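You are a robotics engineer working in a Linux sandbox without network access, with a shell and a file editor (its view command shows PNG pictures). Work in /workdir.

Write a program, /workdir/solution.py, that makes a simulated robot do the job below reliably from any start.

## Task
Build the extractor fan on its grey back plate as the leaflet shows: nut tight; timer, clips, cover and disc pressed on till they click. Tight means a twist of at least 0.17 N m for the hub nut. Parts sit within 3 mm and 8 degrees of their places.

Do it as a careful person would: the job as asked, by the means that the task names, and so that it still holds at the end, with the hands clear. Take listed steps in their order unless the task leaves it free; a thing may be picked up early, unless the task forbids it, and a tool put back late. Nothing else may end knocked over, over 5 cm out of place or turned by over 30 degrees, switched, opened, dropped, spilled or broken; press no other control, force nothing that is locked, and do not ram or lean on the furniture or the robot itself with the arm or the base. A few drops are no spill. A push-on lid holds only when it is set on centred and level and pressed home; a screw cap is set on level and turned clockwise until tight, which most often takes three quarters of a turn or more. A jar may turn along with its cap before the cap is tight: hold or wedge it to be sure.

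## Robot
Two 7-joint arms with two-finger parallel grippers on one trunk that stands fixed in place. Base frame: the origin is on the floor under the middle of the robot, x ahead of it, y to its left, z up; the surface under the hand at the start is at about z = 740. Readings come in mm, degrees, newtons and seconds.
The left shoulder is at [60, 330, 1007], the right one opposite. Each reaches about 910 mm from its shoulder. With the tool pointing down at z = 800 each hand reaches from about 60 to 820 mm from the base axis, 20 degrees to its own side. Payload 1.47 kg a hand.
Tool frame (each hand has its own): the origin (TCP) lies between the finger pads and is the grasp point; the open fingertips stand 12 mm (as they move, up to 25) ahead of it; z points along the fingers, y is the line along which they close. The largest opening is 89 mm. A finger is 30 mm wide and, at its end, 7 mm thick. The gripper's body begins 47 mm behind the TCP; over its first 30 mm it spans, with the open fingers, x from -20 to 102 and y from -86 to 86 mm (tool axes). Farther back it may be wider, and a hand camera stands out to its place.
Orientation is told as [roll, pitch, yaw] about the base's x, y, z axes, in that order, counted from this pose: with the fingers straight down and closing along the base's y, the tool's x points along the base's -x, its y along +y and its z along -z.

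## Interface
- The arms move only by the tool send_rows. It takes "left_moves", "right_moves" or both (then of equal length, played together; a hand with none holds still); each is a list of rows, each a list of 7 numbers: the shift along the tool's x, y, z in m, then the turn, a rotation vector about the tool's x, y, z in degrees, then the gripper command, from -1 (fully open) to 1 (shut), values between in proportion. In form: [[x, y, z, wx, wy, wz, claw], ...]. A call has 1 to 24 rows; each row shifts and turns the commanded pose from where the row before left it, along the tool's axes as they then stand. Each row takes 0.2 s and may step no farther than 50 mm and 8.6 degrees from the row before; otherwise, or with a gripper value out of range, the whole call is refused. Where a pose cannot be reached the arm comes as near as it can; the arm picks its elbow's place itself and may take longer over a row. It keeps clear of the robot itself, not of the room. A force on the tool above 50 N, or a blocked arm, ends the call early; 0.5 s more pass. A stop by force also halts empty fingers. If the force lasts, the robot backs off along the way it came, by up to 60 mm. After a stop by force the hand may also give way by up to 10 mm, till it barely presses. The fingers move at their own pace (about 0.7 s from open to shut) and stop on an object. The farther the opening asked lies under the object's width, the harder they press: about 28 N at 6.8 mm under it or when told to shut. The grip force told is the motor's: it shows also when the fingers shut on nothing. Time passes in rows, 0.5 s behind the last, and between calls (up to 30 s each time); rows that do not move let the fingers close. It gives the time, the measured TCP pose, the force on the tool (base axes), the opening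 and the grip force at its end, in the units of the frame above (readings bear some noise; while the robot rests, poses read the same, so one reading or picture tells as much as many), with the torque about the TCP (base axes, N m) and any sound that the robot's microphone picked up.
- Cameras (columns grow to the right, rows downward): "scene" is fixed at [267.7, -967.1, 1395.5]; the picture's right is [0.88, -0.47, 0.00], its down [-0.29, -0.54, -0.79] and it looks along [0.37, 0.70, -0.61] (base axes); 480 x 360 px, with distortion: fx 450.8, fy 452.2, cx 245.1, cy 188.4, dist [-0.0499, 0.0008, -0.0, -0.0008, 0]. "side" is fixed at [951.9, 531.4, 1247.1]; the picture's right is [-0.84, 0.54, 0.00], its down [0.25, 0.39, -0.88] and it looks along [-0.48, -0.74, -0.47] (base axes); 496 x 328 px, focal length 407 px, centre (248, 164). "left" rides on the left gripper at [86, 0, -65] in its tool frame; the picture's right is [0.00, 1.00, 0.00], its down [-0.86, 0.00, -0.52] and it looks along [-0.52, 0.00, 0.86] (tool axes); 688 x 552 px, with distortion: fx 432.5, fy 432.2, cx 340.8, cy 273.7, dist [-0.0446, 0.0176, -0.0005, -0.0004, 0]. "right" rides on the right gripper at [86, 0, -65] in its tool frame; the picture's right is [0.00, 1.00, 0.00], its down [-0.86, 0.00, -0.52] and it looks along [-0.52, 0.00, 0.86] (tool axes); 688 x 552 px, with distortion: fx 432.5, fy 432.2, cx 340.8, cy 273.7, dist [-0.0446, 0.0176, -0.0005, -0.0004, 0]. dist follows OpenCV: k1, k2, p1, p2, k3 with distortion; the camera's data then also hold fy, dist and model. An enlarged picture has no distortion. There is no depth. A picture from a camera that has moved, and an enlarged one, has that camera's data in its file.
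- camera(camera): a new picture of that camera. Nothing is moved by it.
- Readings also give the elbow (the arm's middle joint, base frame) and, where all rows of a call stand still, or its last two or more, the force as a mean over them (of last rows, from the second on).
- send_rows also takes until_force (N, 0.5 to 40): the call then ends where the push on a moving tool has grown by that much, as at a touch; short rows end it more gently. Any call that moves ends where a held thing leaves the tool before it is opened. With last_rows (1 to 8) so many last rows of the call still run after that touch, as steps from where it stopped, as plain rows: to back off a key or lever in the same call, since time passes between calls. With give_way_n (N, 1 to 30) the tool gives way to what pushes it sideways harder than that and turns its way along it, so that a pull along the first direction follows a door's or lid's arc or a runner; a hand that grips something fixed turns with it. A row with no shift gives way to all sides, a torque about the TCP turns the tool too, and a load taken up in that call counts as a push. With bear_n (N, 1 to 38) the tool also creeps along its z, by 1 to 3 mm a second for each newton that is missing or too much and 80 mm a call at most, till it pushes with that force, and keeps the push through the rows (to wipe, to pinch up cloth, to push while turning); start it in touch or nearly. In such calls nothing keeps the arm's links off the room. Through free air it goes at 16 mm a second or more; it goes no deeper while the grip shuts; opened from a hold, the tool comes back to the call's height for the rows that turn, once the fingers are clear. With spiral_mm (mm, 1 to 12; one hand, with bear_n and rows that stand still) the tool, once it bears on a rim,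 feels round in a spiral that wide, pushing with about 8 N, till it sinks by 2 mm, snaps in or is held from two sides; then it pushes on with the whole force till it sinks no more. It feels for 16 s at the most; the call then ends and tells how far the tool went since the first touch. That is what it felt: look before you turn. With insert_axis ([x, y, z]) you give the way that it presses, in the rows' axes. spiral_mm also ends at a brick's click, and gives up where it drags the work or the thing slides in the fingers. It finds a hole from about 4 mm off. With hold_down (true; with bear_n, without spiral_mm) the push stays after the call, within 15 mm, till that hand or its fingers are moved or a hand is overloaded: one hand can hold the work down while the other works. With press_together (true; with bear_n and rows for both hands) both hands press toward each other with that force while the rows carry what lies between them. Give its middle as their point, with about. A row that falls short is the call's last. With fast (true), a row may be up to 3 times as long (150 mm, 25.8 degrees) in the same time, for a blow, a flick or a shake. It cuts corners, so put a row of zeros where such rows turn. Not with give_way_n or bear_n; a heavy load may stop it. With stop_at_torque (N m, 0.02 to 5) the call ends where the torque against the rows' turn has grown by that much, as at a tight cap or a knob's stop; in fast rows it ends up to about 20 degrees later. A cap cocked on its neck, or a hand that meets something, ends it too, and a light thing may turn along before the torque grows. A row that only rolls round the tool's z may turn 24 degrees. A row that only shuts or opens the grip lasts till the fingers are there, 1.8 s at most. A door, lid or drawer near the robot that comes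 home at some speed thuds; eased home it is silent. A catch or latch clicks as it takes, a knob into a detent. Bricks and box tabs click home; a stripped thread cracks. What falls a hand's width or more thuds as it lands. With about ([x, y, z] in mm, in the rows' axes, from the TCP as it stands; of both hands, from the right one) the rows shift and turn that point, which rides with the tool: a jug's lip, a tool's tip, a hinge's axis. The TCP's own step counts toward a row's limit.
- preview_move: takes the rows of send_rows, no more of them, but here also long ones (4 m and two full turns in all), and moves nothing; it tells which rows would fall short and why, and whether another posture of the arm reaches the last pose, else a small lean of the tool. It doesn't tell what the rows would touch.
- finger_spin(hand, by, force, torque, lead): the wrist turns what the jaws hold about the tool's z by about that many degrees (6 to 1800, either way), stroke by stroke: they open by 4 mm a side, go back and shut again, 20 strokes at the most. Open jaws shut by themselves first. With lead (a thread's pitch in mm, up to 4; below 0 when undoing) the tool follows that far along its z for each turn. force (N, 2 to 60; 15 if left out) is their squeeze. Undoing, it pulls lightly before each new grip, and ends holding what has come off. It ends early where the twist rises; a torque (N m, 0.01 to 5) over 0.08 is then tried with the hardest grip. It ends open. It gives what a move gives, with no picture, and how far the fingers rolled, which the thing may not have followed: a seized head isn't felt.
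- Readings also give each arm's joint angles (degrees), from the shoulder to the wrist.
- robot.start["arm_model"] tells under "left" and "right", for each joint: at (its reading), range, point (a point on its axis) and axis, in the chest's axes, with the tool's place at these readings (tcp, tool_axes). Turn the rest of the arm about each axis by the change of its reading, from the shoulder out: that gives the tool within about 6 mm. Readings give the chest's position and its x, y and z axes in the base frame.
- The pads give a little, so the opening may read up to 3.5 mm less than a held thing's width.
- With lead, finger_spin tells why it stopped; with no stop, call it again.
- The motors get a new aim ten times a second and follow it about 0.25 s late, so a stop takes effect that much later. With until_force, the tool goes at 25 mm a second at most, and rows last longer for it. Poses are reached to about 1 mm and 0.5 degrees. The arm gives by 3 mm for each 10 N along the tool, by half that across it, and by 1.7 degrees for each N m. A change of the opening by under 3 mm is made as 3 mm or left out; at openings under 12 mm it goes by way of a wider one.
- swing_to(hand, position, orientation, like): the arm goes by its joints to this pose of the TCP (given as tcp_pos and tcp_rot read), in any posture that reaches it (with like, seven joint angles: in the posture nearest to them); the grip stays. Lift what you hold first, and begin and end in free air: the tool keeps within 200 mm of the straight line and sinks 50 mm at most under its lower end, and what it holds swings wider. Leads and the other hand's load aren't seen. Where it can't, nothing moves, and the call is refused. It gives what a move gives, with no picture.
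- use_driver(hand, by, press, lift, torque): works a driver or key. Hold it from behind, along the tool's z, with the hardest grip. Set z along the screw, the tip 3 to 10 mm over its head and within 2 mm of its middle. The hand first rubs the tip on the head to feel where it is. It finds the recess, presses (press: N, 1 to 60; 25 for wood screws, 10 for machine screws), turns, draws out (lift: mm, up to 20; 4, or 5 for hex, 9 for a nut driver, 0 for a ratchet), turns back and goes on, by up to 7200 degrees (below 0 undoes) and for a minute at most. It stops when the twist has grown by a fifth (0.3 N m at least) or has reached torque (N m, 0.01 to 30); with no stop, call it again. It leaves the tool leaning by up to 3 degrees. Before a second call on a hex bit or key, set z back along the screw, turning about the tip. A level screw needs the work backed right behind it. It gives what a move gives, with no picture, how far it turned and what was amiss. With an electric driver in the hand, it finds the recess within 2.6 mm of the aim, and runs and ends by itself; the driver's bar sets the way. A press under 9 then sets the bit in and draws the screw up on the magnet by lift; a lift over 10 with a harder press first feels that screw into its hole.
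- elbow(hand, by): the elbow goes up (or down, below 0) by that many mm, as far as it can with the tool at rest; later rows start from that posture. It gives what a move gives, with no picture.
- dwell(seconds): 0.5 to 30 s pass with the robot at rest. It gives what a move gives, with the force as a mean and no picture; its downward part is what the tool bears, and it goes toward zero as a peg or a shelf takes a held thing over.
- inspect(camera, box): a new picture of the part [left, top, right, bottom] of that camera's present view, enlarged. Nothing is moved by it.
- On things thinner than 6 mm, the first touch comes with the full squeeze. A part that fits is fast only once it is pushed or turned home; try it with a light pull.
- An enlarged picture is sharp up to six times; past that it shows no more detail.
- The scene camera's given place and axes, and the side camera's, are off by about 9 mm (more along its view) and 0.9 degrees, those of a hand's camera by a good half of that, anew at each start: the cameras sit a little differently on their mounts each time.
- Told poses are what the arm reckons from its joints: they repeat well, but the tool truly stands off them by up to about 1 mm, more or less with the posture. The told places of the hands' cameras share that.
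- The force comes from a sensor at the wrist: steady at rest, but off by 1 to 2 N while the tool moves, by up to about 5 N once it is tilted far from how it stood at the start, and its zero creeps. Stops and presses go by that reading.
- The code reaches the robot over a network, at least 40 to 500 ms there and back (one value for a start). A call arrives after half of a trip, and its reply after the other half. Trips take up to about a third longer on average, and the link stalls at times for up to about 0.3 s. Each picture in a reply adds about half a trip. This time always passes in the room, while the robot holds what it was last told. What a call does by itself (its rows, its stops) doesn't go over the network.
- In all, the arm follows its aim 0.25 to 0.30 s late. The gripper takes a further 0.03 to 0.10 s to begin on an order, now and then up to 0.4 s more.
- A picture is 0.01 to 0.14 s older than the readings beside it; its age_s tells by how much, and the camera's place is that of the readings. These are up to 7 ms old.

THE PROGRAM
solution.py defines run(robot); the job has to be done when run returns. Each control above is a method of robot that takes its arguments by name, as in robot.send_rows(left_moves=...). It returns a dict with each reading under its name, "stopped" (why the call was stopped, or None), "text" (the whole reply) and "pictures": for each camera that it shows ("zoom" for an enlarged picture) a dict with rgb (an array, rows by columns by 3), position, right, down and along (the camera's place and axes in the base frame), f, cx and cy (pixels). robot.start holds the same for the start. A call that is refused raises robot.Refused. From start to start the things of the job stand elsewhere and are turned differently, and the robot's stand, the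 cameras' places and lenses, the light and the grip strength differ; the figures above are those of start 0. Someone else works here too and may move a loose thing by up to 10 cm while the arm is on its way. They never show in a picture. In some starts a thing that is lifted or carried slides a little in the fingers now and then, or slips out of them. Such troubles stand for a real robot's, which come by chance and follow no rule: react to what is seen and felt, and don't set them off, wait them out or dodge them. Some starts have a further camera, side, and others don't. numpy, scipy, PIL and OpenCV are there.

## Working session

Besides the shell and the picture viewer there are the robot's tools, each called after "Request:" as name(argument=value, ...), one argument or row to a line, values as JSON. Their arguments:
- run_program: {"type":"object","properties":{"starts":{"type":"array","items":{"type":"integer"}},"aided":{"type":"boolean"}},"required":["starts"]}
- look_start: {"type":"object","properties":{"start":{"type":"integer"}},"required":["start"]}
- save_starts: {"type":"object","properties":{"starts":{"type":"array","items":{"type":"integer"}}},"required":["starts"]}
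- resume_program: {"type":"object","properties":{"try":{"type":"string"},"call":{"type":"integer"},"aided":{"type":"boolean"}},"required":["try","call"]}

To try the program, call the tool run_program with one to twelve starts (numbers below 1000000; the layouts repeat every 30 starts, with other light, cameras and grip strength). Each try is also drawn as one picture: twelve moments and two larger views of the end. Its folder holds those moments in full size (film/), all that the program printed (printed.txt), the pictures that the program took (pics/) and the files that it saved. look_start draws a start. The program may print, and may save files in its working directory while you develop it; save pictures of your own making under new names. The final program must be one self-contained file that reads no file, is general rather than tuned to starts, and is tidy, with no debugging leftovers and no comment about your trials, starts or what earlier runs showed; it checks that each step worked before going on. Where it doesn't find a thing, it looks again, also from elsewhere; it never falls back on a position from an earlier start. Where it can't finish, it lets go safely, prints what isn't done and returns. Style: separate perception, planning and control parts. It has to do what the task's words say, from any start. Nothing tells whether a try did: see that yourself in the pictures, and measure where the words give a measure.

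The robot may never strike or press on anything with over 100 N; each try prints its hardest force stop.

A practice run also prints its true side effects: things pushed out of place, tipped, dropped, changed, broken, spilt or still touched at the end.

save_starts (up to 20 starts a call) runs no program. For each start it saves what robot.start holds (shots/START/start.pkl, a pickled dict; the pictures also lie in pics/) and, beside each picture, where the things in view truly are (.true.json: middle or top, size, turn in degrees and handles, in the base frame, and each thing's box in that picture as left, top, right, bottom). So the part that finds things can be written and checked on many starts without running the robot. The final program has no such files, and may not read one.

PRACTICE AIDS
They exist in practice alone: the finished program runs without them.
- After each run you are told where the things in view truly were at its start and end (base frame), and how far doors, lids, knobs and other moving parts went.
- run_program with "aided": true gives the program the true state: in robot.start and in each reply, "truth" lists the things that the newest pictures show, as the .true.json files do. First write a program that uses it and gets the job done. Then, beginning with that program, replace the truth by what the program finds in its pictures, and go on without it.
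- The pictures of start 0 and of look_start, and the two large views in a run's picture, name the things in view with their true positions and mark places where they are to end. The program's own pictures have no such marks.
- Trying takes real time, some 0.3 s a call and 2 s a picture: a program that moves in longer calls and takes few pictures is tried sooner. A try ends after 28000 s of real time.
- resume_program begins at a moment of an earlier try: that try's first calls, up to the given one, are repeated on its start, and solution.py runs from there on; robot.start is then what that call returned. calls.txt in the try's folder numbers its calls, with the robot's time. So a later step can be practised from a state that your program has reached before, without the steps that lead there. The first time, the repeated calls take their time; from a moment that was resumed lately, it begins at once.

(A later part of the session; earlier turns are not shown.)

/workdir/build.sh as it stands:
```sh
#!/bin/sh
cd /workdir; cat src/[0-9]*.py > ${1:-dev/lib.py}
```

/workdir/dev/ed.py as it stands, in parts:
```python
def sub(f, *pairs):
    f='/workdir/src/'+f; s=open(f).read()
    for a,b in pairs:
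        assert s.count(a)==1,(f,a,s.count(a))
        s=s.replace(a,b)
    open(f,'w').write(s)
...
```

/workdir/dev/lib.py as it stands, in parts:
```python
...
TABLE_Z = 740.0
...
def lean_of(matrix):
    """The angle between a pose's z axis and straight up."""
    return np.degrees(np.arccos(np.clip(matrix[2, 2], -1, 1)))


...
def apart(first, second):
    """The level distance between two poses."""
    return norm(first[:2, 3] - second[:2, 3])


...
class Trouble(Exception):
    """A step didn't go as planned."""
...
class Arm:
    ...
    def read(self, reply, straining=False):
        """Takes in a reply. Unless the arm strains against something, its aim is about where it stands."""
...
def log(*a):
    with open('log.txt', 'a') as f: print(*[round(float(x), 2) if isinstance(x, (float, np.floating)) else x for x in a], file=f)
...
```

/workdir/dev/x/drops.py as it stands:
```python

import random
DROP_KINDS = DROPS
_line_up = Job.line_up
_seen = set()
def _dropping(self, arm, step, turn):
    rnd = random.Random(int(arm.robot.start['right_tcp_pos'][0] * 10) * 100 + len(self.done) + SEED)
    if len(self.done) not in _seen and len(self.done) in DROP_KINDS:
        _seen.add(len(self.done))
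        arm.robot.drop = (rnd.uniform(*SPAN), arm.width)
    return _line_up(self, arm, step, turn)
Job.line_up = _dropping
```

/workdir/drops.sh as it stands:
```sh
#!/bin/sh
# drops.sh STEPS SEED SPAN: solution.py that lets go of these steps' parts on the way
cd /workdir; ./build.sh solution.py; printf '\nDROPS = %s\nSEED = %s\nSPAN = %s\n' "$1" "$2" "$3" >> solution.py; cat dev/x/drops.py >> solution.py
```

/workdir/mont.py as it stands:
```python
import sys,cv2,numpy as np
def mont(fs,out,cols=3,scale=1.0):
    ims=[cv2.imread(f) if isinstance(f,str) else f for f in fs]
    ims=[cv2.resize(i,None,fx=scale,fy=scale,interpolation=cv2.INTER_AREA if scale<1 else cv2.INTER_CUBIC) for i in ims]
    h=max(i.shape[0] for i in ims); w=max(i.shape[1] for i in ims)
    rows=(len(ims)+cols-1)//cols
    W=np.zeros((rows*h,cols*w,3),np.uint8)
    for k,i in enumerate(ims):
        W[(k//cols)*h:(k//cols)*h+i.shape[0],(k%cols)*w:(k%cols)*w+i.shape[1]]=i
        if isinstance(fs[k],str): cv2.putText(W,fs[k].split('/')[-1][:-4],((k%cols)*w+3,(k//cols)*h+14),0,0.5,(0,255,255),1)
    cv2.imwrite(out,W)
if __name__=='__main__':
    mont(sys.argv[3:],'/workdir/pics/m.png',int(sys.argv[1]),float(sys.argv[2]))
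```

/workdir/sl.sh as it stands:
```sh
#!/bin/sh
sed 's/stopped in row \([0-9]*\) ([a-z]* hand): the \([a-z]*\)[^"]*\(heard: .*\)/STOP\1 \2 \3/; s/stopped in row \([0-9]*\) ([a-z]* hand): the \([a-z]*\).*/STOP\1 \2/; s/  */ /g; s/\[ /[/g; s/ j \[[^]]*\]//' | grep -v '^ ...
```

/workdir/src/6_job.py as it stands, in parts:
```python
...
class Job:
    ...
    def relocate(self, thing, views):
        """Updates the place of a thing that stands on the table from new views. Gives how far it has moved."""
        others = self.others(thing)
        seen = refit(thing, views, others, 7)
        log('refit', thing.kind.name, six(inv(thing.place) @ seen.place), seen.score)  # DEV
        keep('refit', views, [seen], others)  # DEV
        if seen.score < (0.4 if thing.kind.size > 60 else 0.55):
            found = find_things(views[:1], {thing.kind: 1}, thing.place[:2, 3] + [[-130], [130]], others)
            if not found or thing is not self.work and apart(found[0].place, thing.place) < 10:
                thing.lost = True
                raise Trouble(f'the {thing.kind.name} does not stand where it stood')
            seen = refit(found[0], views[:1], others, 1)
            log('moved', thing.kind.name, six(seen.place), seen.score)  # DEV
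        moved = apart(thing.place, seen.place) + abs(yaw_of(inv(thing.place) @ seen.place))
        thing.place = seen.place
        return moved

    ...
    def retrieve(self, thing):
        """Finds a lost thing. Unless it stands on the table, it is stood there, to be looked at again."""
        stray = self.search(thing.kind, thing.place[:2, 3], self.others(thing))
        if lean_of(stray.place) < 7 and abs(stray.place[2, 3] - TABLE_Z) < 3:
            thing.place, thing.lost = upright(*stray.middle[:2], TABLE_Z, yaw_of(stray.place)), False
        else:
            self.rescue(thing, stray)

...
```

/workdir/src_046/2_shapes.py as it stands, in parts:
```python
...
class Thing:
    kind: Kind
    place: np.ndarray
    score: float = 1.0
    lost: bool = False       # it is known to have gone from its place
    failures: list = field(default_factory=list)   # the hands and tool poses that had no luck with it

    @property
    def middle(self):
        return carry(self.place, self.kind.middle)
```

Request:
resume_program(
  try="048_start148",
  call=156,
)

```text
start 148: the program ran to its end; ended at 837 s after 184 calls; force stops 0; side effects: none; picture: runs/049_start148/film.png
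truly, at the start (base frame, mm): fan back plate middle [468.0, -346.0, 755.0], turned -68.0 degrees; motor mount middle [327.0, -350.0, 745.0], turned -65.0 degrees; motor mount middle [308.0, -70.0, 745.0], turned 72.0 degrees; motor mount middle [286.0, -388.0, 745.0], turned 128.0 degrees; fan motor middle [672.0, -17.0, 773.0], turned -6.0 degrees; impeller middle [539.0, -53.0, 753.0], turned -2.0 degrees; draught shutter middle [448.0, -158.0, 750.0], turned 47.0 degrees; capacitor middle [387.0, 78.0, 760.0], turned 58.0 degrees; push clip middle [670.0, -306.0, 747.0], turned -83.0 degrees; push clip middle [316.0, -216.0, 747.0], turned -137.0 degrees; push clip middle [460.0, 16.0, 747.0], turned -70.0 degrees; hub nut middle [293.0, -140.0, 746.0], turned -44.0 degrees; timer module middle [252.0, -15.0, 752.0], turned -56.0 degrees; grille cover middle [543.0, -626.0, 791.0], turned 45.0 degrees; trim disc middle [297.0, -622.0, 749.0], turned -9.0 degrees; leaflet middle [817.0, -304.0, 873.0], turned -90.0 degrees
truly, at the end (base frame, mm): fan back plate middle [468.0, -346.0, 755.0], turned -67.0 degrees; motor mount middle [483.0, -383.0, 749.0], turned -40.0 degrees; motor mount middle [428.0, -341.0, 749.0], turned 75.0 degrees; motor mount middle [492.0, -314.0, 749.0], turned 121.0 degrees; fan motor middle [547.0, -213.0, 774.0], turned -46.0 degrees; impeller middle [539.0, -53.0, 753.0], turned -2.0 degrees; draught shutter middle [445.0, -289.0, 754.0], turned -68.0 degrees; capacitor middle [541.0, -390.0, 764.0], turned -8.0 degrees; push clip middle [670.0, -306.0, 747.0], turned -83.0 degrees; push clip middle [316.0, -216.0, 747.0], turned -137.0 degrees; push clip middle [460.0, 16.0, 747.0], turned -70.0 degrees; hub nut middle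 [293.0, -140.0, 746.0], turned -44.0 degrees; timer module middle [454.0, -428.0, 756.0], turned -68.0 degrees; grille cover middle [543.0, -626.0, 791.0], turned 45.0 degrees; trim disc middle [297.0, -622.0, 749.0], turned -9.0 degrees
Stopped: the motor does not stand where it stood.
Not done: motor, clip, clip, clip, impeller, nut, cover, disc
```

```bash
cd /workdir; ./rec.sh 049 | fold -w 230; ls runs/049_start148/k*.jpg | head -40; grep -n "^refit motor\|^closer\|^rescue" runs/049_start148/log.txt | cut -c1-220 | head -20
```

```text
## /workdir/runs/049_start148 Stopped: the motor does not stand where it stood. Not done: motor, clip, clip, clip, impeller, nut, cover, disc 
 |motor@270
  DROP !!slip!! g[(539,-205,740,0.44),(537,-206,740,0.54)] C[(537,-206,742,L3,0.61),(537,-203,786,L171,0.33)]k3 |motor@343 !!the motor does not stand where it stood!! g[(538,-205,740,0.51),(537,-206,741,0.57)] C[(537,-206,741,L4,0
.61),(538,-203,785,L172,0.36)]k6 |motor@419 !!the motor does not stand where it stood!! g[(538,-206,740,0.5),(537,-206,741,0.5)] C[(537,-206,742,L4,0.59),(541,-207,788,L173,0.38)]k9 |motor@495 !!the motor does not stand where it s
tood!! g[(538,-206,740,0.5),(537,-206,741,0.57)] C[(537,-206,741,L4,0.61),(541,-205,792,L175,0.36)]k12 |motor@572 !!the motor does not stand where it stood!! g[(538,-206,740,0.52),(537,-206,740,0.58)] C[(537,-206,742,L4,0.6),(541,
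-205,792,L175,0.35)]k15 |motor@655 !!the motor does not stand where it stood!! g[(538,-205,740,0.46),(538,-206,765,0.52)] C[(537,-206,742,L4,0.61),(538,-203,786,L173,0.34)]k18 |motor@732 !!the motor does not stand where it stood!!
 g[(537,-206,740,0.52),(537,-206,740,0.56)] C[(537,-206,741,L4,0.59),(539,-202,784,L163,0.35)]k21 |motor@809 !!the motor does not stand where it stood!! end@837
runs/049_start148/k001_refit_motor.jpg
runs/049_start148/k002_search_motor.jpg
runs/049_start148/k003_closer_motor.jpg
runs/049_start148/k004_refit_motor.jpg
runs/049_start148/k005_search_motor.jpg
runs/049_start148/k006_closer_motor.jpg
runs/049_start148/k007_refit_motor.jpg
runs/049_start148/k008_search_motor.jpg
runs/049_start148/k009_closer_motor.jpg
runs/049_start148/k010_refit_motor.jpg
runs/049_start148/k011_search_motor.jpg
runs/049_start148/k012_closer_motor.jpg
runs/049_start148/k013_refit_motor.jpg
runs/049_start148/k014_search_motor.jpg
runs/049_start148/k015_closer_motor.jpg
runs/049_start148/k016_refit_motor.jpg
runs/049_start148/k017_search_motor.jpg
runs/049_start148/k018_closer_motor.jpg
runs/049_start148/k019_refit_motor.jpg
runs/049_start148/k020_search_motor.jpg
runs/049_start148/k021_closer_motor.jpg
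runs/049_start148/k022_refit_motor.jpg
8:refit motor [-0.09  0.76 -0.97  0.    0.    0.01] 0.76
34:closer motor [(array([ 537.64, -206.53,  742.35,    1.63,    3.37,   73.88]), np.float64(3.0), np.float64(0.61)), (array([ 537.95, -203.04,  786.68,  160.35,  -65.04,    8.58]), np.float64(171.0), np.float64(0.33)), (
42:refit motor [-0.08 -0.14  1.51  0.    0.   -0.07] 0.52
58:closer motor [(array([ 537.58, -206.6 ,  741.73,    1.55,    3.52,   73.93]), np.float64(4.0), np.float64(0.61)), (array([ 538.49, -203.32,  785.94,  160.23,  -64.98,    6.6 ]), np.float64(172.0), np.float64(0.36)), (
66:refit motor [-0.15 -0.02  1.41  0.    0.   -0.06] 0.52
82:closer motor [(array([ 537.58, -206.67,  742.53,    1.5 ,    3.45,   73.91]), np.float64(4.0), np.float64(0.59)), (array([ 541.74, -207.77,  788.87, -160.98,  -72.74,    8.88]), np.float64(173.0), np.float64(0.38)), (
90:refit motor [-0.05 -0.12  1.57  0.    0.   -0.12] 0.52
106:closer motor [(array([ 537.55, -206.57,  741.96,    1.58,    3.5 ,   73.94]), np.float64(4.0), np.float64(0.61)), (array([ 541.38, -205.96,  792.48,   -8.93, -174.88,    1.58]), np.float64(175.0), np.float64(0.36)), 
114:refit motor [ 0.07 -0.67 -0.3   0.    0.   -2.22] 0.49
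131:closer motor [(array([ 537.46, -206.64,  742.05,    1.62,    3.47,   73.93]), np.float64(4.0), np.float64(0.6)), (array([ 541.43, -205.88,  792.31,  -10.83, -174.82,    2.74]), np.float64(175.0), np.float64(0.35)), (
139:refit motor [ 0.29 -1.07  0.22  0.    0.   -2.13] 0.47
155:closer motor [(array([ 537.43, -206.59,  742.72,   -2.09,    3.05,  -46.02]), np.float64(4.0), np.float64(0.61)), (array([ 538.29, -203.66,  786.76,  161.01,  -65.59,    6.37]), np.float64(173.0), np.float64(0.34)), 
163:refit motor [ 0.2  -0.03  1.51  0.    0.   -0.03] 0.51
179:closer motor [(array([ 537.53, -206.75,  741.74,    1.67,    3.42,   73.92]), np.float64(4.0), np.float64(0.59)), (array([ 539.  , -202.35,  784.41,  142.48,  -83.29,   14.22]), np.float64(163.0), np.float64(0.35)), 
187:refit motor [ 0.21  0.03  1.57  0.    0.   -0.12] 0.53
```

```bash
cd /workdir; python3 - <<'E'
from mont import mont
import cv2
a=cv2.imread('runs/049_start148/k003_closer_motor.jpg'); b=cv2.imread('runs/049_start148/k004_refit_motor.jpg')
mont([a,b],'pics/m.png',1,.72)
E
```

```text
(no output)
```

View /workdir/pics/m.png

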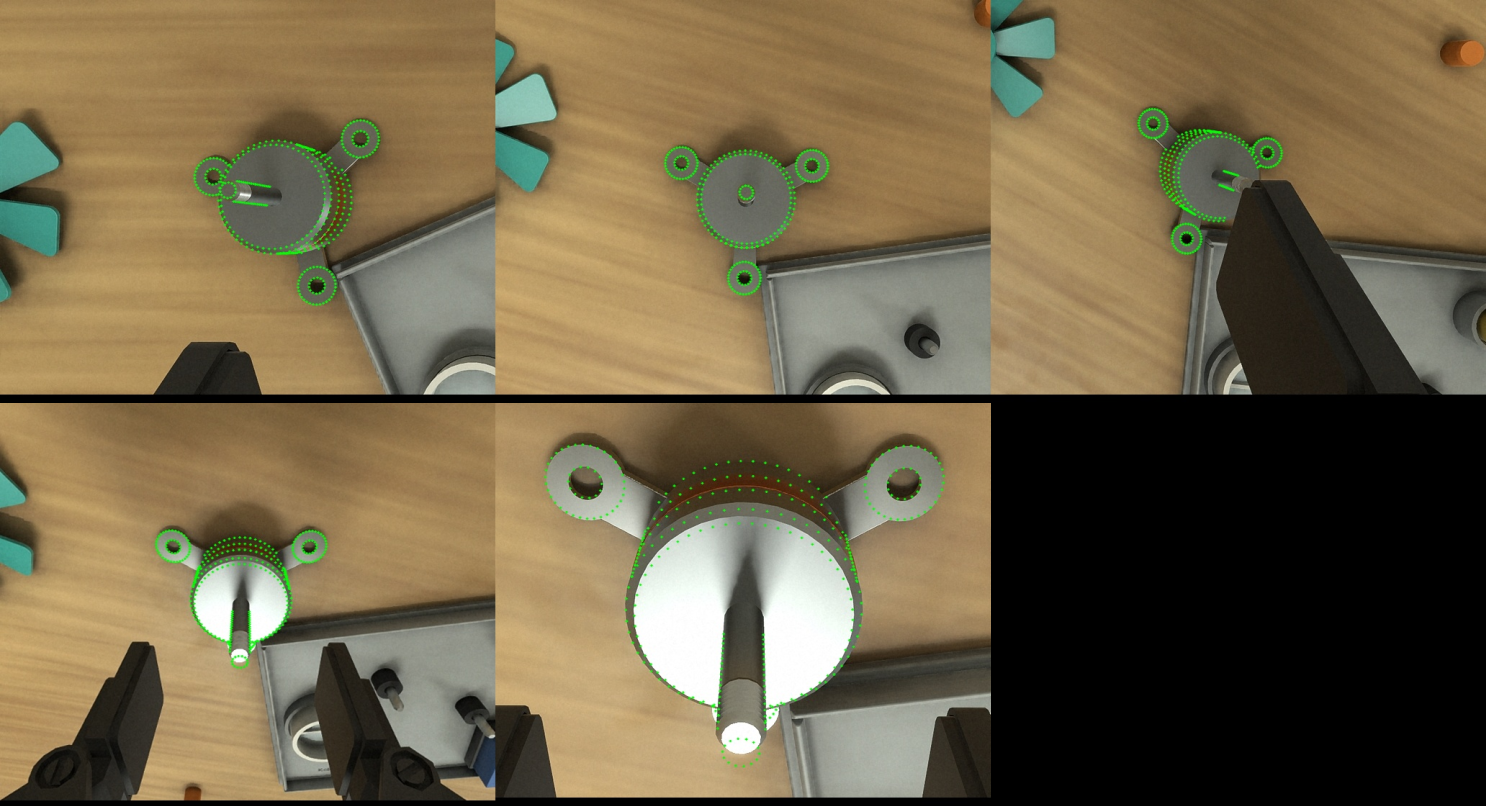

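```bash
cd /workdir; python3 - <<'E'
import sys; sys.path.insert(0,'dev')
from ed import *
sub('2_shapes.py',("""    lost: bool = False       # it is known to have gone from its place
""","""    lost: bool = False       # its place is no longer known
    awry: bool = False       # it didn't look right in its place
"""))
sub('6_job.py',("""                thing.lost = True
                raise Trouble(f'the {thing.kind.name} does not stand""","""                thing.lost, thing.awry = True, thing is not self.work
                raise Trouble(f'the {thing.kind.name} does not stand"""),
("""        if lean_of(stray.place) < 7 and abs(stray.place[2, 3] - TABLE_Z) < 3:
""","""        awry, thing.awry = thing.awry and apart(stray.place, thing.place) < 10, False
        if not awry and lean_of(stray.place) < 7 and abs(stray.place[2, 3] - TABLE_Z) < 3:
"""),("Unless it stands on the table, it is stood there,","Unless it stands well on the table, it is stood there,"))
E
./rdrop.sh 048_start148 6_156 "[6,10,11,13]" 1 "(0.55,0.8)"
```

```text
call 156
```

Request:
resume_program(
  try="048_start148",
  call=156,
)

```text
start 148: the program ran to its end; ended at 1258 s after 460 calls; force stops 0; side effects: ef disc on the floor; picture: runs/050_start148/film.png
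truly, at the start (base frame, mm): fan back plate middle [468.0, -346.0, 755.0], turned -68.0 degrees; motor mount middle [327.0, -350.0, 745.0], turned -65.0 degrees; motor mount middle [308.0, -70.0, 745.0], turned 72.0 degrees; motor mount middle [286.0, -388.0, 745.0], turned 128.0 degrees; fan motor middle [672.0, -17.0, 773.0], turned -6.0 degrees; impeller middle [539.0, -53.0, 753.0], turned -2.0 degrees; draught shutter middle [448.0, -158.0, 750.0], turned 47.0 degrees; capacitor middle [387.0, 78.0, 760.0], turned 58.0 degrees; push clip middle [670.0, -306.0, 747.0], turned -83.0 degrees; push clip middle [316.0, -216.0, 747.0], turned -137.0 degrees; push clip middle [460.0, 16.0, 747.0], turned -70.0 degrees; hub nut middle [293.0, -140.0, 746.0], turned -44.0 degrees; timer module middle [252.0, -15.0, 752.0], turned -56.0 degrees; grille cover middle [543.0, -626.0, 791.0], turned 45.0 degrees; trim disc middle [297.0, -622.0, 749.0], turned -9.0 degrees; leaflet middle [817.0, -304.0, 873.0], turned -90.0 degrees
truly, at the end (base frame, mm): 
Stopped: the disc is nowhere to be seen.
Not done: disc
```

```bash
cd /workdir; ./rec.sh 050 | fold -w 230; sed -n '/===== disc/,$p' runs/050_start148/log.txt | head -24 | ./sl.sh 170
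```

```text
## /workdir/runs/050_start148 Stopped: the disc is nowhere to be seen. Not done: disc 
 |motor@270
  DROP !!slip!! g[(532,-208,740,0.61),(532,-208,738,0.55)] C[(532,-209,739,L0,0.65),(532,-202,788,L162,0.34)]k3 |motor@344 |clip@398 |clip@447 |clip@491 |impel@535
  DROP !!slip!! g[(487,-272,759,0.86),(526,-281,765,0.66)] C[(487,-272,758,L12,0.84),(502,-271,776,L91,0.34)]k26 R(right c1.3 w30 s12 lean0 pitch0) g[(608,-219,740,0.84),(608,-219,741,0.86)] C[(608,-219,740,L1,0.8)]k28 |impel@662 
|nut@696
  DROP !!slip!! g[] g[(381,-307,756,0.59),(378,-305,749,0.36)] C[(390,-316,756,L90,0.62),(383,-309,760,L141,0.34)]k37 R(right c5.4 w24 s12 lean32 pitch57) g[(448,-158,740,0.72),(449,-157,752,0.45)] C[(448,-158,740,L0,0.62),(447,-1
56,744,L44,0.26)]k39 |nut@800 |cover@960 |disc@1013
  DROP !!slip!! g[] g[] g[] g[] g[] end@1258
===== disc
state 13 560
grasp disc 0.36 [-0. -0. 25.6 -166.3 68.88 0. ] -255
 . 1018.3 r [296.4 -621.7 820.7] [0.2 -0.1 135.1] F [1. 0.6 0. ] T 0.0 g 68.0 0.0
 . 1019.5 r [296.8 -621.3 820.6] [0.2 -0.1 135.2] F [1.1 0.4 0.1] T 0.0 g 68.0 0.1
refit disc [0.32 -1.03 0.41 0. 0. 0. ] 0.84
 . 1021.5 r [297.5 -622.2 797. ] [0.2 -0.1 135.2] F [0.2 0.2 0.3] T 0.0 g 68.0 0.1
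 . 1023.7 r [298. -621.7 766.2] [0.2 -0.1 135.2] F [0.7 0.4 0.4] T 0.0 g 68.0 0.0
at grasp [0.51 -0.84 -0.22 -0.2 -0.1 -0.2 ]
 . 1025.7 r [297.6 -621.9 766.4] [-0.3 -0.2 135.1] F [0.8 0.2 0.5] T 0.01 g 55.5 28.1
 . 1027.0 r [297.1 -621.8 790.8] [-0.3 -0.2 135.1] F [0.3 0.3 -0.3] T 0.0 g 55.5 28.4
DROP at row 12
 . 1030.9 r [454.3 -371.3 889. ] [-0.4 -0.2 169.5] F [1.1 -0.1 0.3] T 0.0 g 59.6 0.1 heard: thud
 . 1032.6 r [454. -371.8 889.1] [-0.5 -0.1 169.4] F [0.8 0. 0.2] T 0.0 g 59.6 0.0 heard: thud
TROUBLE the disc has slipped from the fingers
 . 1035.0 r [413.7 -367.2 1010.4] [0.1 31.1 174. ] F [0.4 0.1 0.3] T 0.01 g 88.8 0.0
 . 1036.2 r [413.5 -367.2 1009.7] [0. 31.1 174. ] F [0.3 0.2 0.4] T -0.01 g 88.8 0.0
 . 1038.7 r [417.2 -504.7 1010.3] [0.1 30.8 154.1] F [0. 0.4 0.7] T -0.02 g 88.8 0.0
 . 1039.8 r [417.1 -504.3 1010.3] [0.1 30.8 154.1] F [0.2 0.3 0.6] T -0.02 g 88.8 0.1
guesses disc [453.71 -371.56] []
 . 1073.0 r [415.4 -231.8 1010. ] [0.3 31.2 -164.8] F [0.7 -0.1 0.8] T 0.03 g 88.8 0.2
 . 1074.2 r [415.4 -232.1 1009.9] [0.3 31.2 -164.9] F [0.7 -0.1 0.7] T 0.04 g 88.8 0.0
```

```bash
cd /workdir; ./drops.sh "[0,1,2,3,4,5,6,7,8,9,10,11]" 7 "(0.5,0.85)"
```

```text
(no output)
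```

Request:
run_program(
  starts=[3,8,11],
)

```text
start 3: the program ran to its end; ended at 580 s after 250 calls; force stops 0; side effects: none; picture: runs/051_start3/film.png
truly, at the start (base frame, mm): fan back plate middle [567.0, -260.0, 755.0], turned 10.0 degrees; motor mount middle [289.0, 65.0, 745.0], turned -95.0 degrees; motor mount middle [365.0, -145.0, 745.0], turned -149.0 degrees; motor mount middle [308.0, 101.0, 745.0], turned 127.0 degrees; fan motor middle [554.0, -59.0, 773.0], turned -65.0 degrees; impeller middle [662.0, 69.0, 753.0], turned -179.0 degrees; draught shutter middle [404.0, 112.0, 750.0], turned 86.0 degrees; capacitor middle [466.0, 243.0, 760.0], turned -166.0 degrees; push clip middle [455.0, -121.0, 747.0], turned -27.0 degrees; push clip middle [372.0, 59.0, 747.0], turned 73.0 degrees; push clip middle [306.0, -306.0, 747.0], turned 7.0 degrees; hub nut middle [407.0, -303.0, 746.0], turned 44.0 degrees; timer module middle [428.0, 18.0, 752.0], turned 100.0 degrees; grille cover middle [553.0, -507.0, 791.0], turned -97.0 degrees; trim disc middle [379.0, -368.0, 749.0], turned -86.0 degrees; leaflet middle [795.0, -343.0, 873.0], turned -89.0 degrees
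truly, at the end (base frame, mm): fan back plate middle [567.0, -260.0, 755.0], turned 10.0 degrees; motor mount middle [289.0, 65.0, 745.0], turned -95.0 degrees; motor mount middle [365.0, -145.0, 745.0], turned -149.0 degrees; motor mount middle [308.0, 101.0, 745.0], turned 127.0 degrees; fan motor middle [554.0, -59.0, 773.0], turned -65.0 degrees; impeller middle [662.0, 69.0, 753.0], turned -179.0 degrees; draught shutter middle [404.0, 112.0, 750.0], turned 86.0 degrees; capacitor middle [626.0, -200.0, 764.0], turned 39.0 degrees; push clip middle [455.0, -121.0, 747.0], turned -27.0 degrees; push clip middle [372.0, 59.0, 747.0], turned 73.0 degrees; push clip middle [306.0, -306.0, 747.0], turned 7.0 degrees; hub nut middle [407.0, -303.0, 746.0], turned 44.0 degrees; timer module middle [671.0, -181.0, 758.0], turned -165.0 degrees; grille cover middle [553.0, -507.0, 791.0], turned -97.0 degrees; trim disc middle [379.0, -368.0, 749.0], turned -86.0 degrees
Stopped: no hand can get at the timer.
Not done: timer, shutter, mount, mount, mount, motor, clip, clip, clip, impeller, nut, cover, disc

start 8: the program ran to its end; ended at 1410 s after 563 calls; force stops 0; side effects: none; picture: runs/051_start8/film.png
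truly, at the start (base frame, mm): fan back plate middle [430.0, -176.0, 755.0], turned -83.0 degrees; motor mount middle [278.0, -50.0, 745.0], turned 136.0 degrees; motor mount middle [503.0, -33.0, 745.0], turned 176.0 degrees; motor mount middle [511.0, 48.0, 745.0], turned 109.0 degrees; fan motor middle [609.0, 24.0, 773.0], turned 54.0 degrees; impeller middle [588.0, 207.0, 753.0], turned 115.0 degrees; draught shutter middle [338.0, 6.0, 750.0], turned -170.0 degrees; capacitor middle [280.0, 23.0, 760.0], turned -28.0 degrees; push clip middle [266.0, 115.0, 747.0], turned 8.0 degrees; push clip middle [436.0, 262.0, 747.0], turned 6.0 degrees; push clip middle [451.0, 7.0, 747.0], turned -80.0 degrees; hub nut middle [303.0, 259.0, 746.0], turned 86.0 degrees; timer module middle [400.0, 172.0, 752.0], turned -43.0 degrees; grille cover middle [508.0, -452.0, 791.0], turned -175.0 degrees; trim disc middle [309.0, -352.0, 749.0], turned -126.0 degrees; leaflet middle [802.0, -176.0, 873.0], turned -86.0 degrees
truly, at the end (base frame, mm): fan back plate middle [429.0, -174.0, 755.0], turned -84.0 degrees; motor mount middle [428.0, -106.0, 759.0], turned -150.0 degrees; motor mount middle [433.0, -214.0, 749.0], turned 74.0 degrees; motor mount middle [511.0, 48.0, 745.0], turned 109.0 degrees; fan motor middle [609.0, 24.0, 773.0], turned 54.0 degrees; impeller middle [588.0, 207.0, 753.0], turned 115.0 degrees; draught shutter middle [423.0, -112.0, 754.0], turned 96.0 degrees; capacitor middle [486.0, -236.0, 764.0], turned 27.0 degrees; push clip middle [266.0, 115.0, 747.0], turned 8.0 degrees; push clip middle [436.0, 262.0, 747.0], turned 6.0 degrees; push clip middle [451.0, 7.0, 747.0], turned -80.0 degrees; hub nut middle [303.0, 259.0, 746.0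], turned 86.0 degrees; timer module middle [392.0, -248.0, 756.0], turned 96.0 degrees; grille cover middle [508.0, -452.0, 791.0], turned -175.0 degrees; trim disc middle [309.0, -352.0, 749.0], turned -126.0 degrees
Stopped: no hand can get at the mount.
Not done: mount, mount, motor, clip, clip, clip, impeller, nut, cover, disc

start 11: the program ran to its end; ended at 2269 s after 958 calls; force stops 0; side effects: none; picture: runs/051_start11/film.png
truly, at the start (base frame, mm): fan back plate middle [495.0, -254.0, 755.0], turned -90.0 degrees; motor mount middle [314.0, 123.0, 745.0], turned -3.0 degrees; motor mount middle [318.0, -232.0, 745.0], turned -78.0 degrees; motor mount middle [595.0, -89.0, 745.0], turned -135.0 degrees; fan motor middle [669.0, -269.0, 773.0], turned 24.0 degrees; impeller middle [505.0, 104.0, 753.0], turned -47.0 degrees; draught shutter middle [432.0, -95.0, 750.0], turned -165.0 degrees; capacitor middle [658.0, -49.0, 760.0], turned -101.0 degrees; push clip middle [672.0, 118.0, 747.0], turned -150.0 degrees; push clip middle [313.0, -64.0, 747.0], turned -79.0 degrees; push clip middle [406.0, -7.0, 747.0], turned -112.0 degrees; hub nut middle [357.0, 90.0, 746.0], turned 33.0 degrees; timer module middle [378.0, 177.0, 752.0], turned -3.0 degrees; grille cover middle [566.0, -519.0, 791.0], turned 147.0 degrees; trim disc middle [327.0, -343.0, 749.0], turned -177.0 degrees
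truly, at the end (base frame, mm): fan back plate middle [528.0, 9.0, 755.0], turned 148.0 degrees; motor mount middle [314.0, 123.0, 745.0], turned -3.0 degrees; motor mount middle [489.0, 1.0, 749.0], turned 52.0 degrees; motor mount middle [554.0, -91.0, 751.0], turned 141.0 degrees; fan motor middle [669.0, -269.0, 773.0], turned 24.0 degrees; impeller middle [551.0, 154.0, 753.0], turned 14.0 degrees; draught shutter middle [581.0, -24.0, 754.0], turned -35.0 degrees; capacitor middle [444.0, 3.0, 764.0], turned -66.0 degrees; push clip middle [672.0, 118.0, 747.0], turned -150.0 degrees; push clip middle [309.0, -42.0, 747.0], turned -15.0 degrees; push clip middle [565.0, 99.0, 747.0], turned -55.0 degrees; hub nut middle [357.0, 90.0, 746.0], turned 33.0 degrees; timer module middle [493.0, 85.0, 756.0], turned -32.0 degrees; grille cover middle [566.0, -519.0, 791.0], turned 147.0 degrees; trim disc middle [327.0, -343.0, 749.0], turned -177.0 degrees
Stopped: the fingers met something on the way to the mount.
Not done: mount, mount, motor, clip, clip, clip, impeller, nut, cover, disc
```

```bash
cd /workdir; ./rec.sh 051 | cut -c1-1500 | fold -w 230
```

```text
## /workdir/runs/051_start11 Stopped: the fingers met something on the way to the mount. Not done: mount, mount, motor, clip, clip, clip, impeller, nut, cover, disc 
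 |capac@64
  DROP !!slip!! g[(630,-315,740,0.34),(639,-298,751,0.68)] C[(638,-298,750,L89,0.7),(636,-302,778,L133,0.36)]k4 R(right c5.8 w22 s12 lean31 pitch57) g[(627,-198,739,0.36),(625,-180,760,0.54)] C[(626,-181,750,L88,0.69),(630,-217,74
5,L46,0.3)]k6 R(right c2.2 w22 s12 lean7 pitch57) g[(630,-177,740,0.64),(630,-177,779,0.84)] C[(631,-177,740,L1,0.63)]k8 |capac@278 |timer@318
  DROP !!slip!! g[(394,-217,744,0.67),(395,-226,770,0.65)] C[(396,-218,743,L1,0.76),(394,-228,773,L122,0.51)]k16 R(left c1.0 w44 s12 lean1 pitch12) g[(531,-40,740,0.8),(531,-38,739,0.83)] C[(531,-40,739,L1,0.82),(538,-47,757,L39,0
.33)]k18 |timer@465 |shutt@522
  DROP !!slip!! g[(443,-129,740,0.44),(443,-134,747,0.74)] C[(442,-134,747,L20,0.82),(439,-133,749,L32,0.4)]k26 R(left c0.5 w46 s12 lean2 pitch18) g[(451,-78,739,0.73),(450,-75,747,0.58)] C[(451,-79,739,L0,0.84),(450,-71,754,L55,0
.31)]k28 |shutt@694 |mount@735
  DROP !!slip!! g[(430,-276,743,0.61),(433,-282,749,0.48)] C[(428,-277,743,L0,0.87),(428,-277,755,L138,0.28)]k36 R(right c3.7 w16 s12 lean0 pitch0) g[(410,-400,739,0.76),(410,-399,738,0.79)] C[(410,-399,739,L1,0.8),(409,-394,742,L
36,0.33)]k38 |mount@873 |mount@911
  DROP !!slip!! g[(518,-165,750,0.74),(518,-166,761,0.68)] C[(529,-166,751,L90,0.84),(524,-174,751,L90,0.36)]k46 R(left c11.7 w11 s12 lean90 pitch0) g[(494,26,742,0.69),(493,29,741,0.62)] C[(494,24,744,L1,0.82),(493,27,755,L148,0.
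35)]k48 R(right c0.7 w16 s12 lean0 pitch0) g[(491,1,743,0.71),(551,-99,750,0.67)] C[(490,0,743,L1,0.83),(491,-2,745,L36,0.34)]k50 R(right c0.6 w16 s12 lean1 pitch0) g[(567,-101,739,0.32),(558,-88,748,0.7)] C[(550,-97,752,L90,0.7),
(546,-90,744,L88,0.35)]k52 R(right c1.9 w16 s12 lean32 pitch57) !!the fingers met something on the way to the mount!! g[(491,1,742,0.7),(489,6,743,0.6)] C[(490,0,743,L1,0.79),(491,-3,744,L36,0.34)]k54 R(right c0.6 w16 s12 lean0 pi
tch0) g[(490,0,744,0.76),(559,-87,748,0.7)] C[(489,0,743,L1,0.85)]k56 R(right c0.6 w16 s12 lean1 pitch0) g[(490,1,744,0.73),(559,-86,749,0.69)] C[(489,0,744,L0,0.85),(489,-3,745,L36,0.36)]k58 R(right c0.6 w16 s12 lean0 pitch0) g[(
490,0,744,0.73),(560,-86,749,0.67)] C[(489,0,744,L0,0.86),(490,-3,745,L35,0.36)]k60 R(right c0.6 w16 s12 lean0 pitch0) !!a part does not come to stand!! g[(569,-99,740,0.33),(490,1,743,0.75)] C[(490,0,744,L2,0.76),(490,-2,745,L35,
0.34)]k62 R(right c0.6 w16 s12 lean1 pitch0) g[(569,-99,740,0.34),(489,1,743,0.75)] C[(489,0,744,L1,0.85),(489,-4,747,L70,0.29)]k64 R(right c0.6 w16 s12 lean0 pitch0) g[(569,-98,740,0.33),(490,1,744,0.77)] C[(490,0,744,L0,0.87),(4
90,-2,745,L37,0.35)]k66 R(right c0.6 w16 s12 lean0 pitch0) g[(490,1,743,0.72),(553,-94,750,0.67)] C[(490,0,744,L1,0.79),
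## /workdir/runs/051_start3 Stopped: no hand can get at the timer. Not done: timer, shutter, mount, mount, mount, motor, clip, clip, clip, impeller, nut, cover, disc 
 |capac@52
  DROP !!slip!! g[(676,-109,750,0.78),(644,-110,778,0.43)] C[(675,-110,750,L89,0.69)]k4 R(right c3.7 w22 s12 lean20 pitch57) g[(609,-119,740,0.64),(609,-120,778,0.85)] C[(609,-120,740,L0,0.59)]k6 |capac@173 |timer@201
  DROP !!slip!! g[(669,-178,740,0.3),(672,-194,762,0.46)] g[(677,-178,766,0.68),(670,-177,780,0.39)] C[(677,-178,766,L150,0.77),(673,-179,766,L171,0.54)]k15 !!no hand can get at the timer!! g[(677,-178,767,0.65),(666,-181,770,0.5)
] C[(676,-178,767,L150,0.75),(673,-179,762,L171,0.56)]k17 !!no hand can get at the timer!! g[(677,-177,766,0.68),(658,-182,762,0.49)] C[(676,-178,765,L149,0.77),(666,-180,752,L79,0.58)]k19 !!no hand can get at the timer!! g[(677,-
177,765,0.69),(658,-182,761,0.47)] C[(676,-178,766,L150,0.76),(661,-182,764,L128,0.55)]k21 !!no hand can get at the timer!! g[(676,-177,767,0.67),(657,-182,763,0.47)] C[(676,-178,766,L150,0.76),(673,-179,764,L171,0.53)]k23 !!no ha
nd can get at the timer!! g[(677,-178,766,0.67),(666,-181,767,0.46)] C[(676,-178,766,L150,0.76),(661,-182,764,L128,0.54)]k25 !!no hand can get at the timer!! g[(677,-177,766,0.65),(666,-181,768,0.48)] C[(676,-178,767,L150,0.74),(6
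61,-182,764,L127,0.56)]k27 !!no hand can get at the timer!! end@579
## /workdir/runs/051_start8 Stopped: no hand can get at the mount. Not done: mount, mount, motor, clip, clip, clip, impeller, nut, cover, disc 
 |capac@57
  DROP !!slip!! g[(373,-109,752,0.74),(368,-101,741,0.42)] C[(373,-110,753,L73,0.67),(340,-93,752,L62,0.4)]k4 R(right c2.1 w22 s12 lean3 pitch57) !!slip!! g[(368,-21,751,0.84),(338,-35,772,0.45)] C[(368,-21,753,L95,0.65),(351,-20,
788,L169,0.37)]k6 R(right c8.2 w40 s12 lean90 pitch0) g[(417,66,749,0.77),(407,73,780,0.39)] C[(417,66,750,L89,0.56),(414,68,776,L130,0.32)]k8 R(right c2.0 w22 s12 lean8 pitch57) g[(411,58,740,0.68),(411,59,740,0.74)] C[(411,58,74
0,L1,0.62)]k10 |capac@301 |timer@336
  DROP !!slip!! g[(370,5,739,0.59)] C[(370,4,763,L173,0.61),(372,8,766,L155,0.44)]k18 R(right c10.1 w44 s12 lean113 pitch24) g[(412,83,739,0.39),(412,83,766,0.58)] C[(417,89,754,L90,0.76),(412,83,769,L177,0.57)]k20 R(left c1.1 w44
 s12 lean21 pitch57) g[(408,78,740,0.84),(408,80,739,0.84)] C[(408,78,739,L1,0.84)]k22 |timer@518 |shutt@573 !!the shutter has been moved!! |shutt@579
  DROP !!slip!! g[(384,-44,740,0.8),(384,-44,740,0.81)] C[(384,-44,740,L0,0.84),(384,-49,749,L41,0.42)]k31 |shutt@665 |mount@701
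  DROP !!slip!! g[(453,-163,743,0.79),(454,-157,743,0.58)] C[(453,-163,744,L1,0.79),(453,-158,755,L131,0.34)]k39 R(left c2.7 w16 s12 lean0 pitch0) g[(549,-58,739,0.83),(549,-58,739,0.83)] C[(549,-59,740,L0,0.89),(550,-62,744,L53,0
.34)]k41 |mount@841 |mount@873
  DROP !!slip!! g[(428,-105,763,0.62),(376,-258,770,0.61)] C[(428,-105,764,L180,0.7),(428,-105,765,L141,0.38)]k49 !!no hand can get at the mount!! g[(507,-247,750,0.59),(428,-104,764,0.58)] C[]k51 C[(427,-105,764,L180,0.72),(428,-
99,760,L46,0.45)]k52 !!no hand can get at the mount!! g[(428,-105,765,0.65),(428,-105,752,0.55)] C[(427,-105,764,L180,0.76),(427,-108,761,L65,0.35)]k54 !!no hand can get at the mount!! g[(428,-104,752,0.69),(507,-246,753,0.58)] C[
(427,-105,764,L180,0.75),(427,-105,765,L140,0.38)]k56 !!no hand can get at the mount!! g[(428,-104,764,0.64),(507,-246,753,0.56)] C[(427,-105,764,L179,0.75),(429,-100,761,L45,0.35)]k58 !!no hand can get at the mount!! g[(427,-105,
765,0.57),(507,-246,753,0.56)] C[(428,-105,764,L179,0.69),(431,-100,762,L46,0.41)]k60 !!no hand can get at the mount!! g[(428,-104,765,0.57),(427,-105,752,0.53)] C[(427,-105,763,L180,0.73),(427,-105,764,L141,0.38)]k62 !!no hand ca
n get at the mount!! end@1409
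```

```bash
cd /workdir; cat > dev/slips.py <<'E'
import glob,re,numpy as np
num=lambda l:[float(x) for x in re.findall(r'-?\d+\.?\d*',l)]
for f in sorted(glob.glob('/workdir/runs/0*/log.txt')):
    L=open(f).read().split('\n')
    if any(l.startswith('DROP') for l in L) or int(f[14:17])<24: continue
    pl=[num(l)[:3] for l in L if l.startswith('found back')]
    if not pl: continue
    pl=np.array(pl[0]); ng=sum(l.startswith('at grasp') for l in L); out=[]
    for i,l in enumerate(L):
        if l.startswith('TROUBLE') and 'slipped' in l:
            j=max(k for k in range(i) if L[k].startswith('at grasp')); g=num(L[j+1]); s=num(L[i-2]); s2=num(L[i-1])
            out.append('   %s dt %.1f moved %.0f up %.0f to plate %.0f (from %.0f) calls %d %s'%(l.split()[2],s[0]-g[0],np.hypot(s[1]-g[1],s[2]-g[2]),s[3]-g[3],np.hypot(s[1]-pl[0],s[2]-pl[1]),np.hypot(g[1]-pl[0],g[2]-pl[1]),sum(x.startswith('   .') for x in L[j:i]),'LEFT' if 'left the tool' in L[i-2] else ''))
    print(f[14:-8],ng,'grasps'); [print(o) for o in out]
E
python3 dev/slips.py
```

```text
024_start0 5 grasps
024_start10 7 grasps
   timer dt 1.2 moved 1 up 25 to plate 183 (from 183) calls 3 
024_start3 13 grasps
024_start6 15 grasps
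026_start10 20 grasps
   mount dt 0.0 moved 0 up 0 to plate 207 (from 207) calls 2 
   disc dt 1.1 moved 1 up 25 to plate 232 (from 232) calls 3 
026_start2 3 grasps
026_start4 16 grasps
026_start5 0 grasps
026_start7 2 grasps
026_start8 16 grasps
028_start11 15 grasps
028_start13 5 grasps
028_start2 16 grasps
028_start5 20 grasps
   mount dt 1.6 moved 0 up 25 to plate 131 (from 131) calls 3 
   clip dt 1.6 moved 0 up 25 to plate 353 (from 353) calls 3 
028_start7 14 grasps
028_start9 16 grasps
036_start13 17 grasps
036_start5 14 grasps
045_start16 17 grasps
045_start17 16 grasps
045_start19 16 grasps
045_start20 10 grasps
   shutter dt 11.6 moved 251 up 15 to plate 62 (from 275) calls 6 LEFT
   mount dt 13.2 moved 344 up 12 to plate 40 (from 317) calls 7 LEFT
045_start21 27 grasps
   mount dt 3.5 moved 181 up 20 to plate 481 (from 569) calls 4 
   disc dt 1.2 moved 0 up 25 to plate 254 (from 254) calls 3 
045_start22 16 grasps
046_start20 22 grasps
   clip dt 6.8 moved 264 up 48 to plate 45 (from 297) calls 4 
   nut dt 3.6 moved 40 up 95 to plate 273 (from 312) calls 4 LEFT
046_start23 16 grasps
   cover dt 2.7 moved 3 up 99 to plate 325 (from 327) calls 4 LEFT
046_start24 20 grasps
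   capacitor dt 3.5 moved 75 up 20 to plate 453 (from 525) calls 4 LEFT
   capacitor dt 3.3 moved 40 up 40 to plate 382 (from 420) calls 4 LEFT
   timer dt 4.3 moved 43 up 28 to plate 130 (from 171) calls 4 LEFT
   clip dt 1.5 moved 0 up 25 to plate 269 (from 269) calls 3 
046_start25 14 grasps
046_start26 18 grasps
   timer dt 4.9 moved 230 up 44 to plate 77 (from 193) calls 4 LEFT
046_start29 16 grasps
048_start120 17 grasps
048_start121 15 grasps
048_start132 19 grasps
   motor dt 3.7 moved 82 up 60 to plate 209 (from 290) calls 4 LEFT
048_start138 19 grasps
   motor dt 3.3 moved 37 up 45 to plate 166 (from 203) calls 4 LEFT
048_start148 14 grasps
048_start177 22 grasps
```

```bash
cd /workdir; python3 - <<'E'
from mont import mont
import cv2
a=cv2.imread('runs/051_start11/k046_closer_mount.jpg'); b=cv2.imread('runs/051_start3/k015_closer_timer.jpg'); c=cv2.imread('runs/051_start8/k049_closer_mount.jpg')
mont([a,b,c],'pics/m.png',1,.6)
E
n=$(grep -n "^keep 46" runs/051_start11/log.txt | cut -d: -f1); sed -n "$n,+16p" runs/051_start11/log.txt | ./sl.sh 200
```

```text
rescue left 11.65 11 12 [524.22 -168.64 775.35 113.41 114.71 -24.3 ] to [550. -100. 747.95 -53.71 72.93 19.39] 90.0 0.0
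 . 995.3 r [299.9 -440.6 1060.1] [-0.2 0.1 180. ] F [0.2 1.2 -0.1] T -0.01 g 88.9 0.0
 . 1001.6 l [447.2 26.6 907.8] [0.1 -15.6 -133.2] F [-0.8 0.3 0.9] T 0.01 g 22.9 0.1
 . 1005.1 l [523.1 -168.8 829.4] [-0.3 -23.8 -89.5] F [-0.6 -0.1 0.5] T 0.04 g 22.9 0.1
 . 1006.6 l [523.7 -169.5 801.7] [-0.2 -23.9 -89.5] F [-0.7 0.1 0.6] T 0.03 g 22.9 0.1
 . 1008.7 l [523.3 -168.7 775. ] [-0.3 -23.8 -89.5] F [-0.6 -0.1 0.7] T 0.04 g 22.9 0.1
at grasp [0.1 -0.92 0.34 0.18 0.2 0.18]
 . 1014.7 l [523.3 -168.7 775.3] [-0.2 -23.9 -89. ] F [-0.8 -0.2 0.7] T 0.04 g 12.3 11.3
 . 1016.2 l [522.6 -168.6 799.9] [-0.2 -23.8 -89.1] F [-0.9 -0.4 -1.6] T 0.04 g 12.8 12.2
 . 1022.3 l [541.2 -95.2 799.9] [-0.1 -2. 149.2] F [-1.3 0.3 -1.1] T 0.08 g 12.8 12.0
 . 1024.0 l [544.3 -88.6 789. ] [0.1 0.2 138.6] F [-0.7 0. 1.2] T -0.01 g 10.3 5.2
 . 1025.8 l [544. -88.3 779.1] [0.1 0.4 138.6] F [-0.7 0. 0.7] T -0.01 g 9.9 7.0 STOP5 force
 . 1027.3 l [544. -88.4 779.1] [0.1 0.3 138.6] F [-0.7 0. 0.7] T -0.01 g 18.7 0.1
 . 1029.0 l [543.8 -88.3 834.9] [0.1 0.1 138.6] F [-0.8 0.4 0.1] T -0.01 g 18.7 0.1
 . 1034.2 l [299.4 398.6 1061.6] [-0.1 0.1 -179.7] F [-0.7 -0.2 0.5] T -0.02 g 18.7 0.2
 . 1038.9 r [513.5 -117. 1010.5] [-0.1 31. -154.7] F [-0.9 3.4 1.7] T -0.29 g 88.9 0.1
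```

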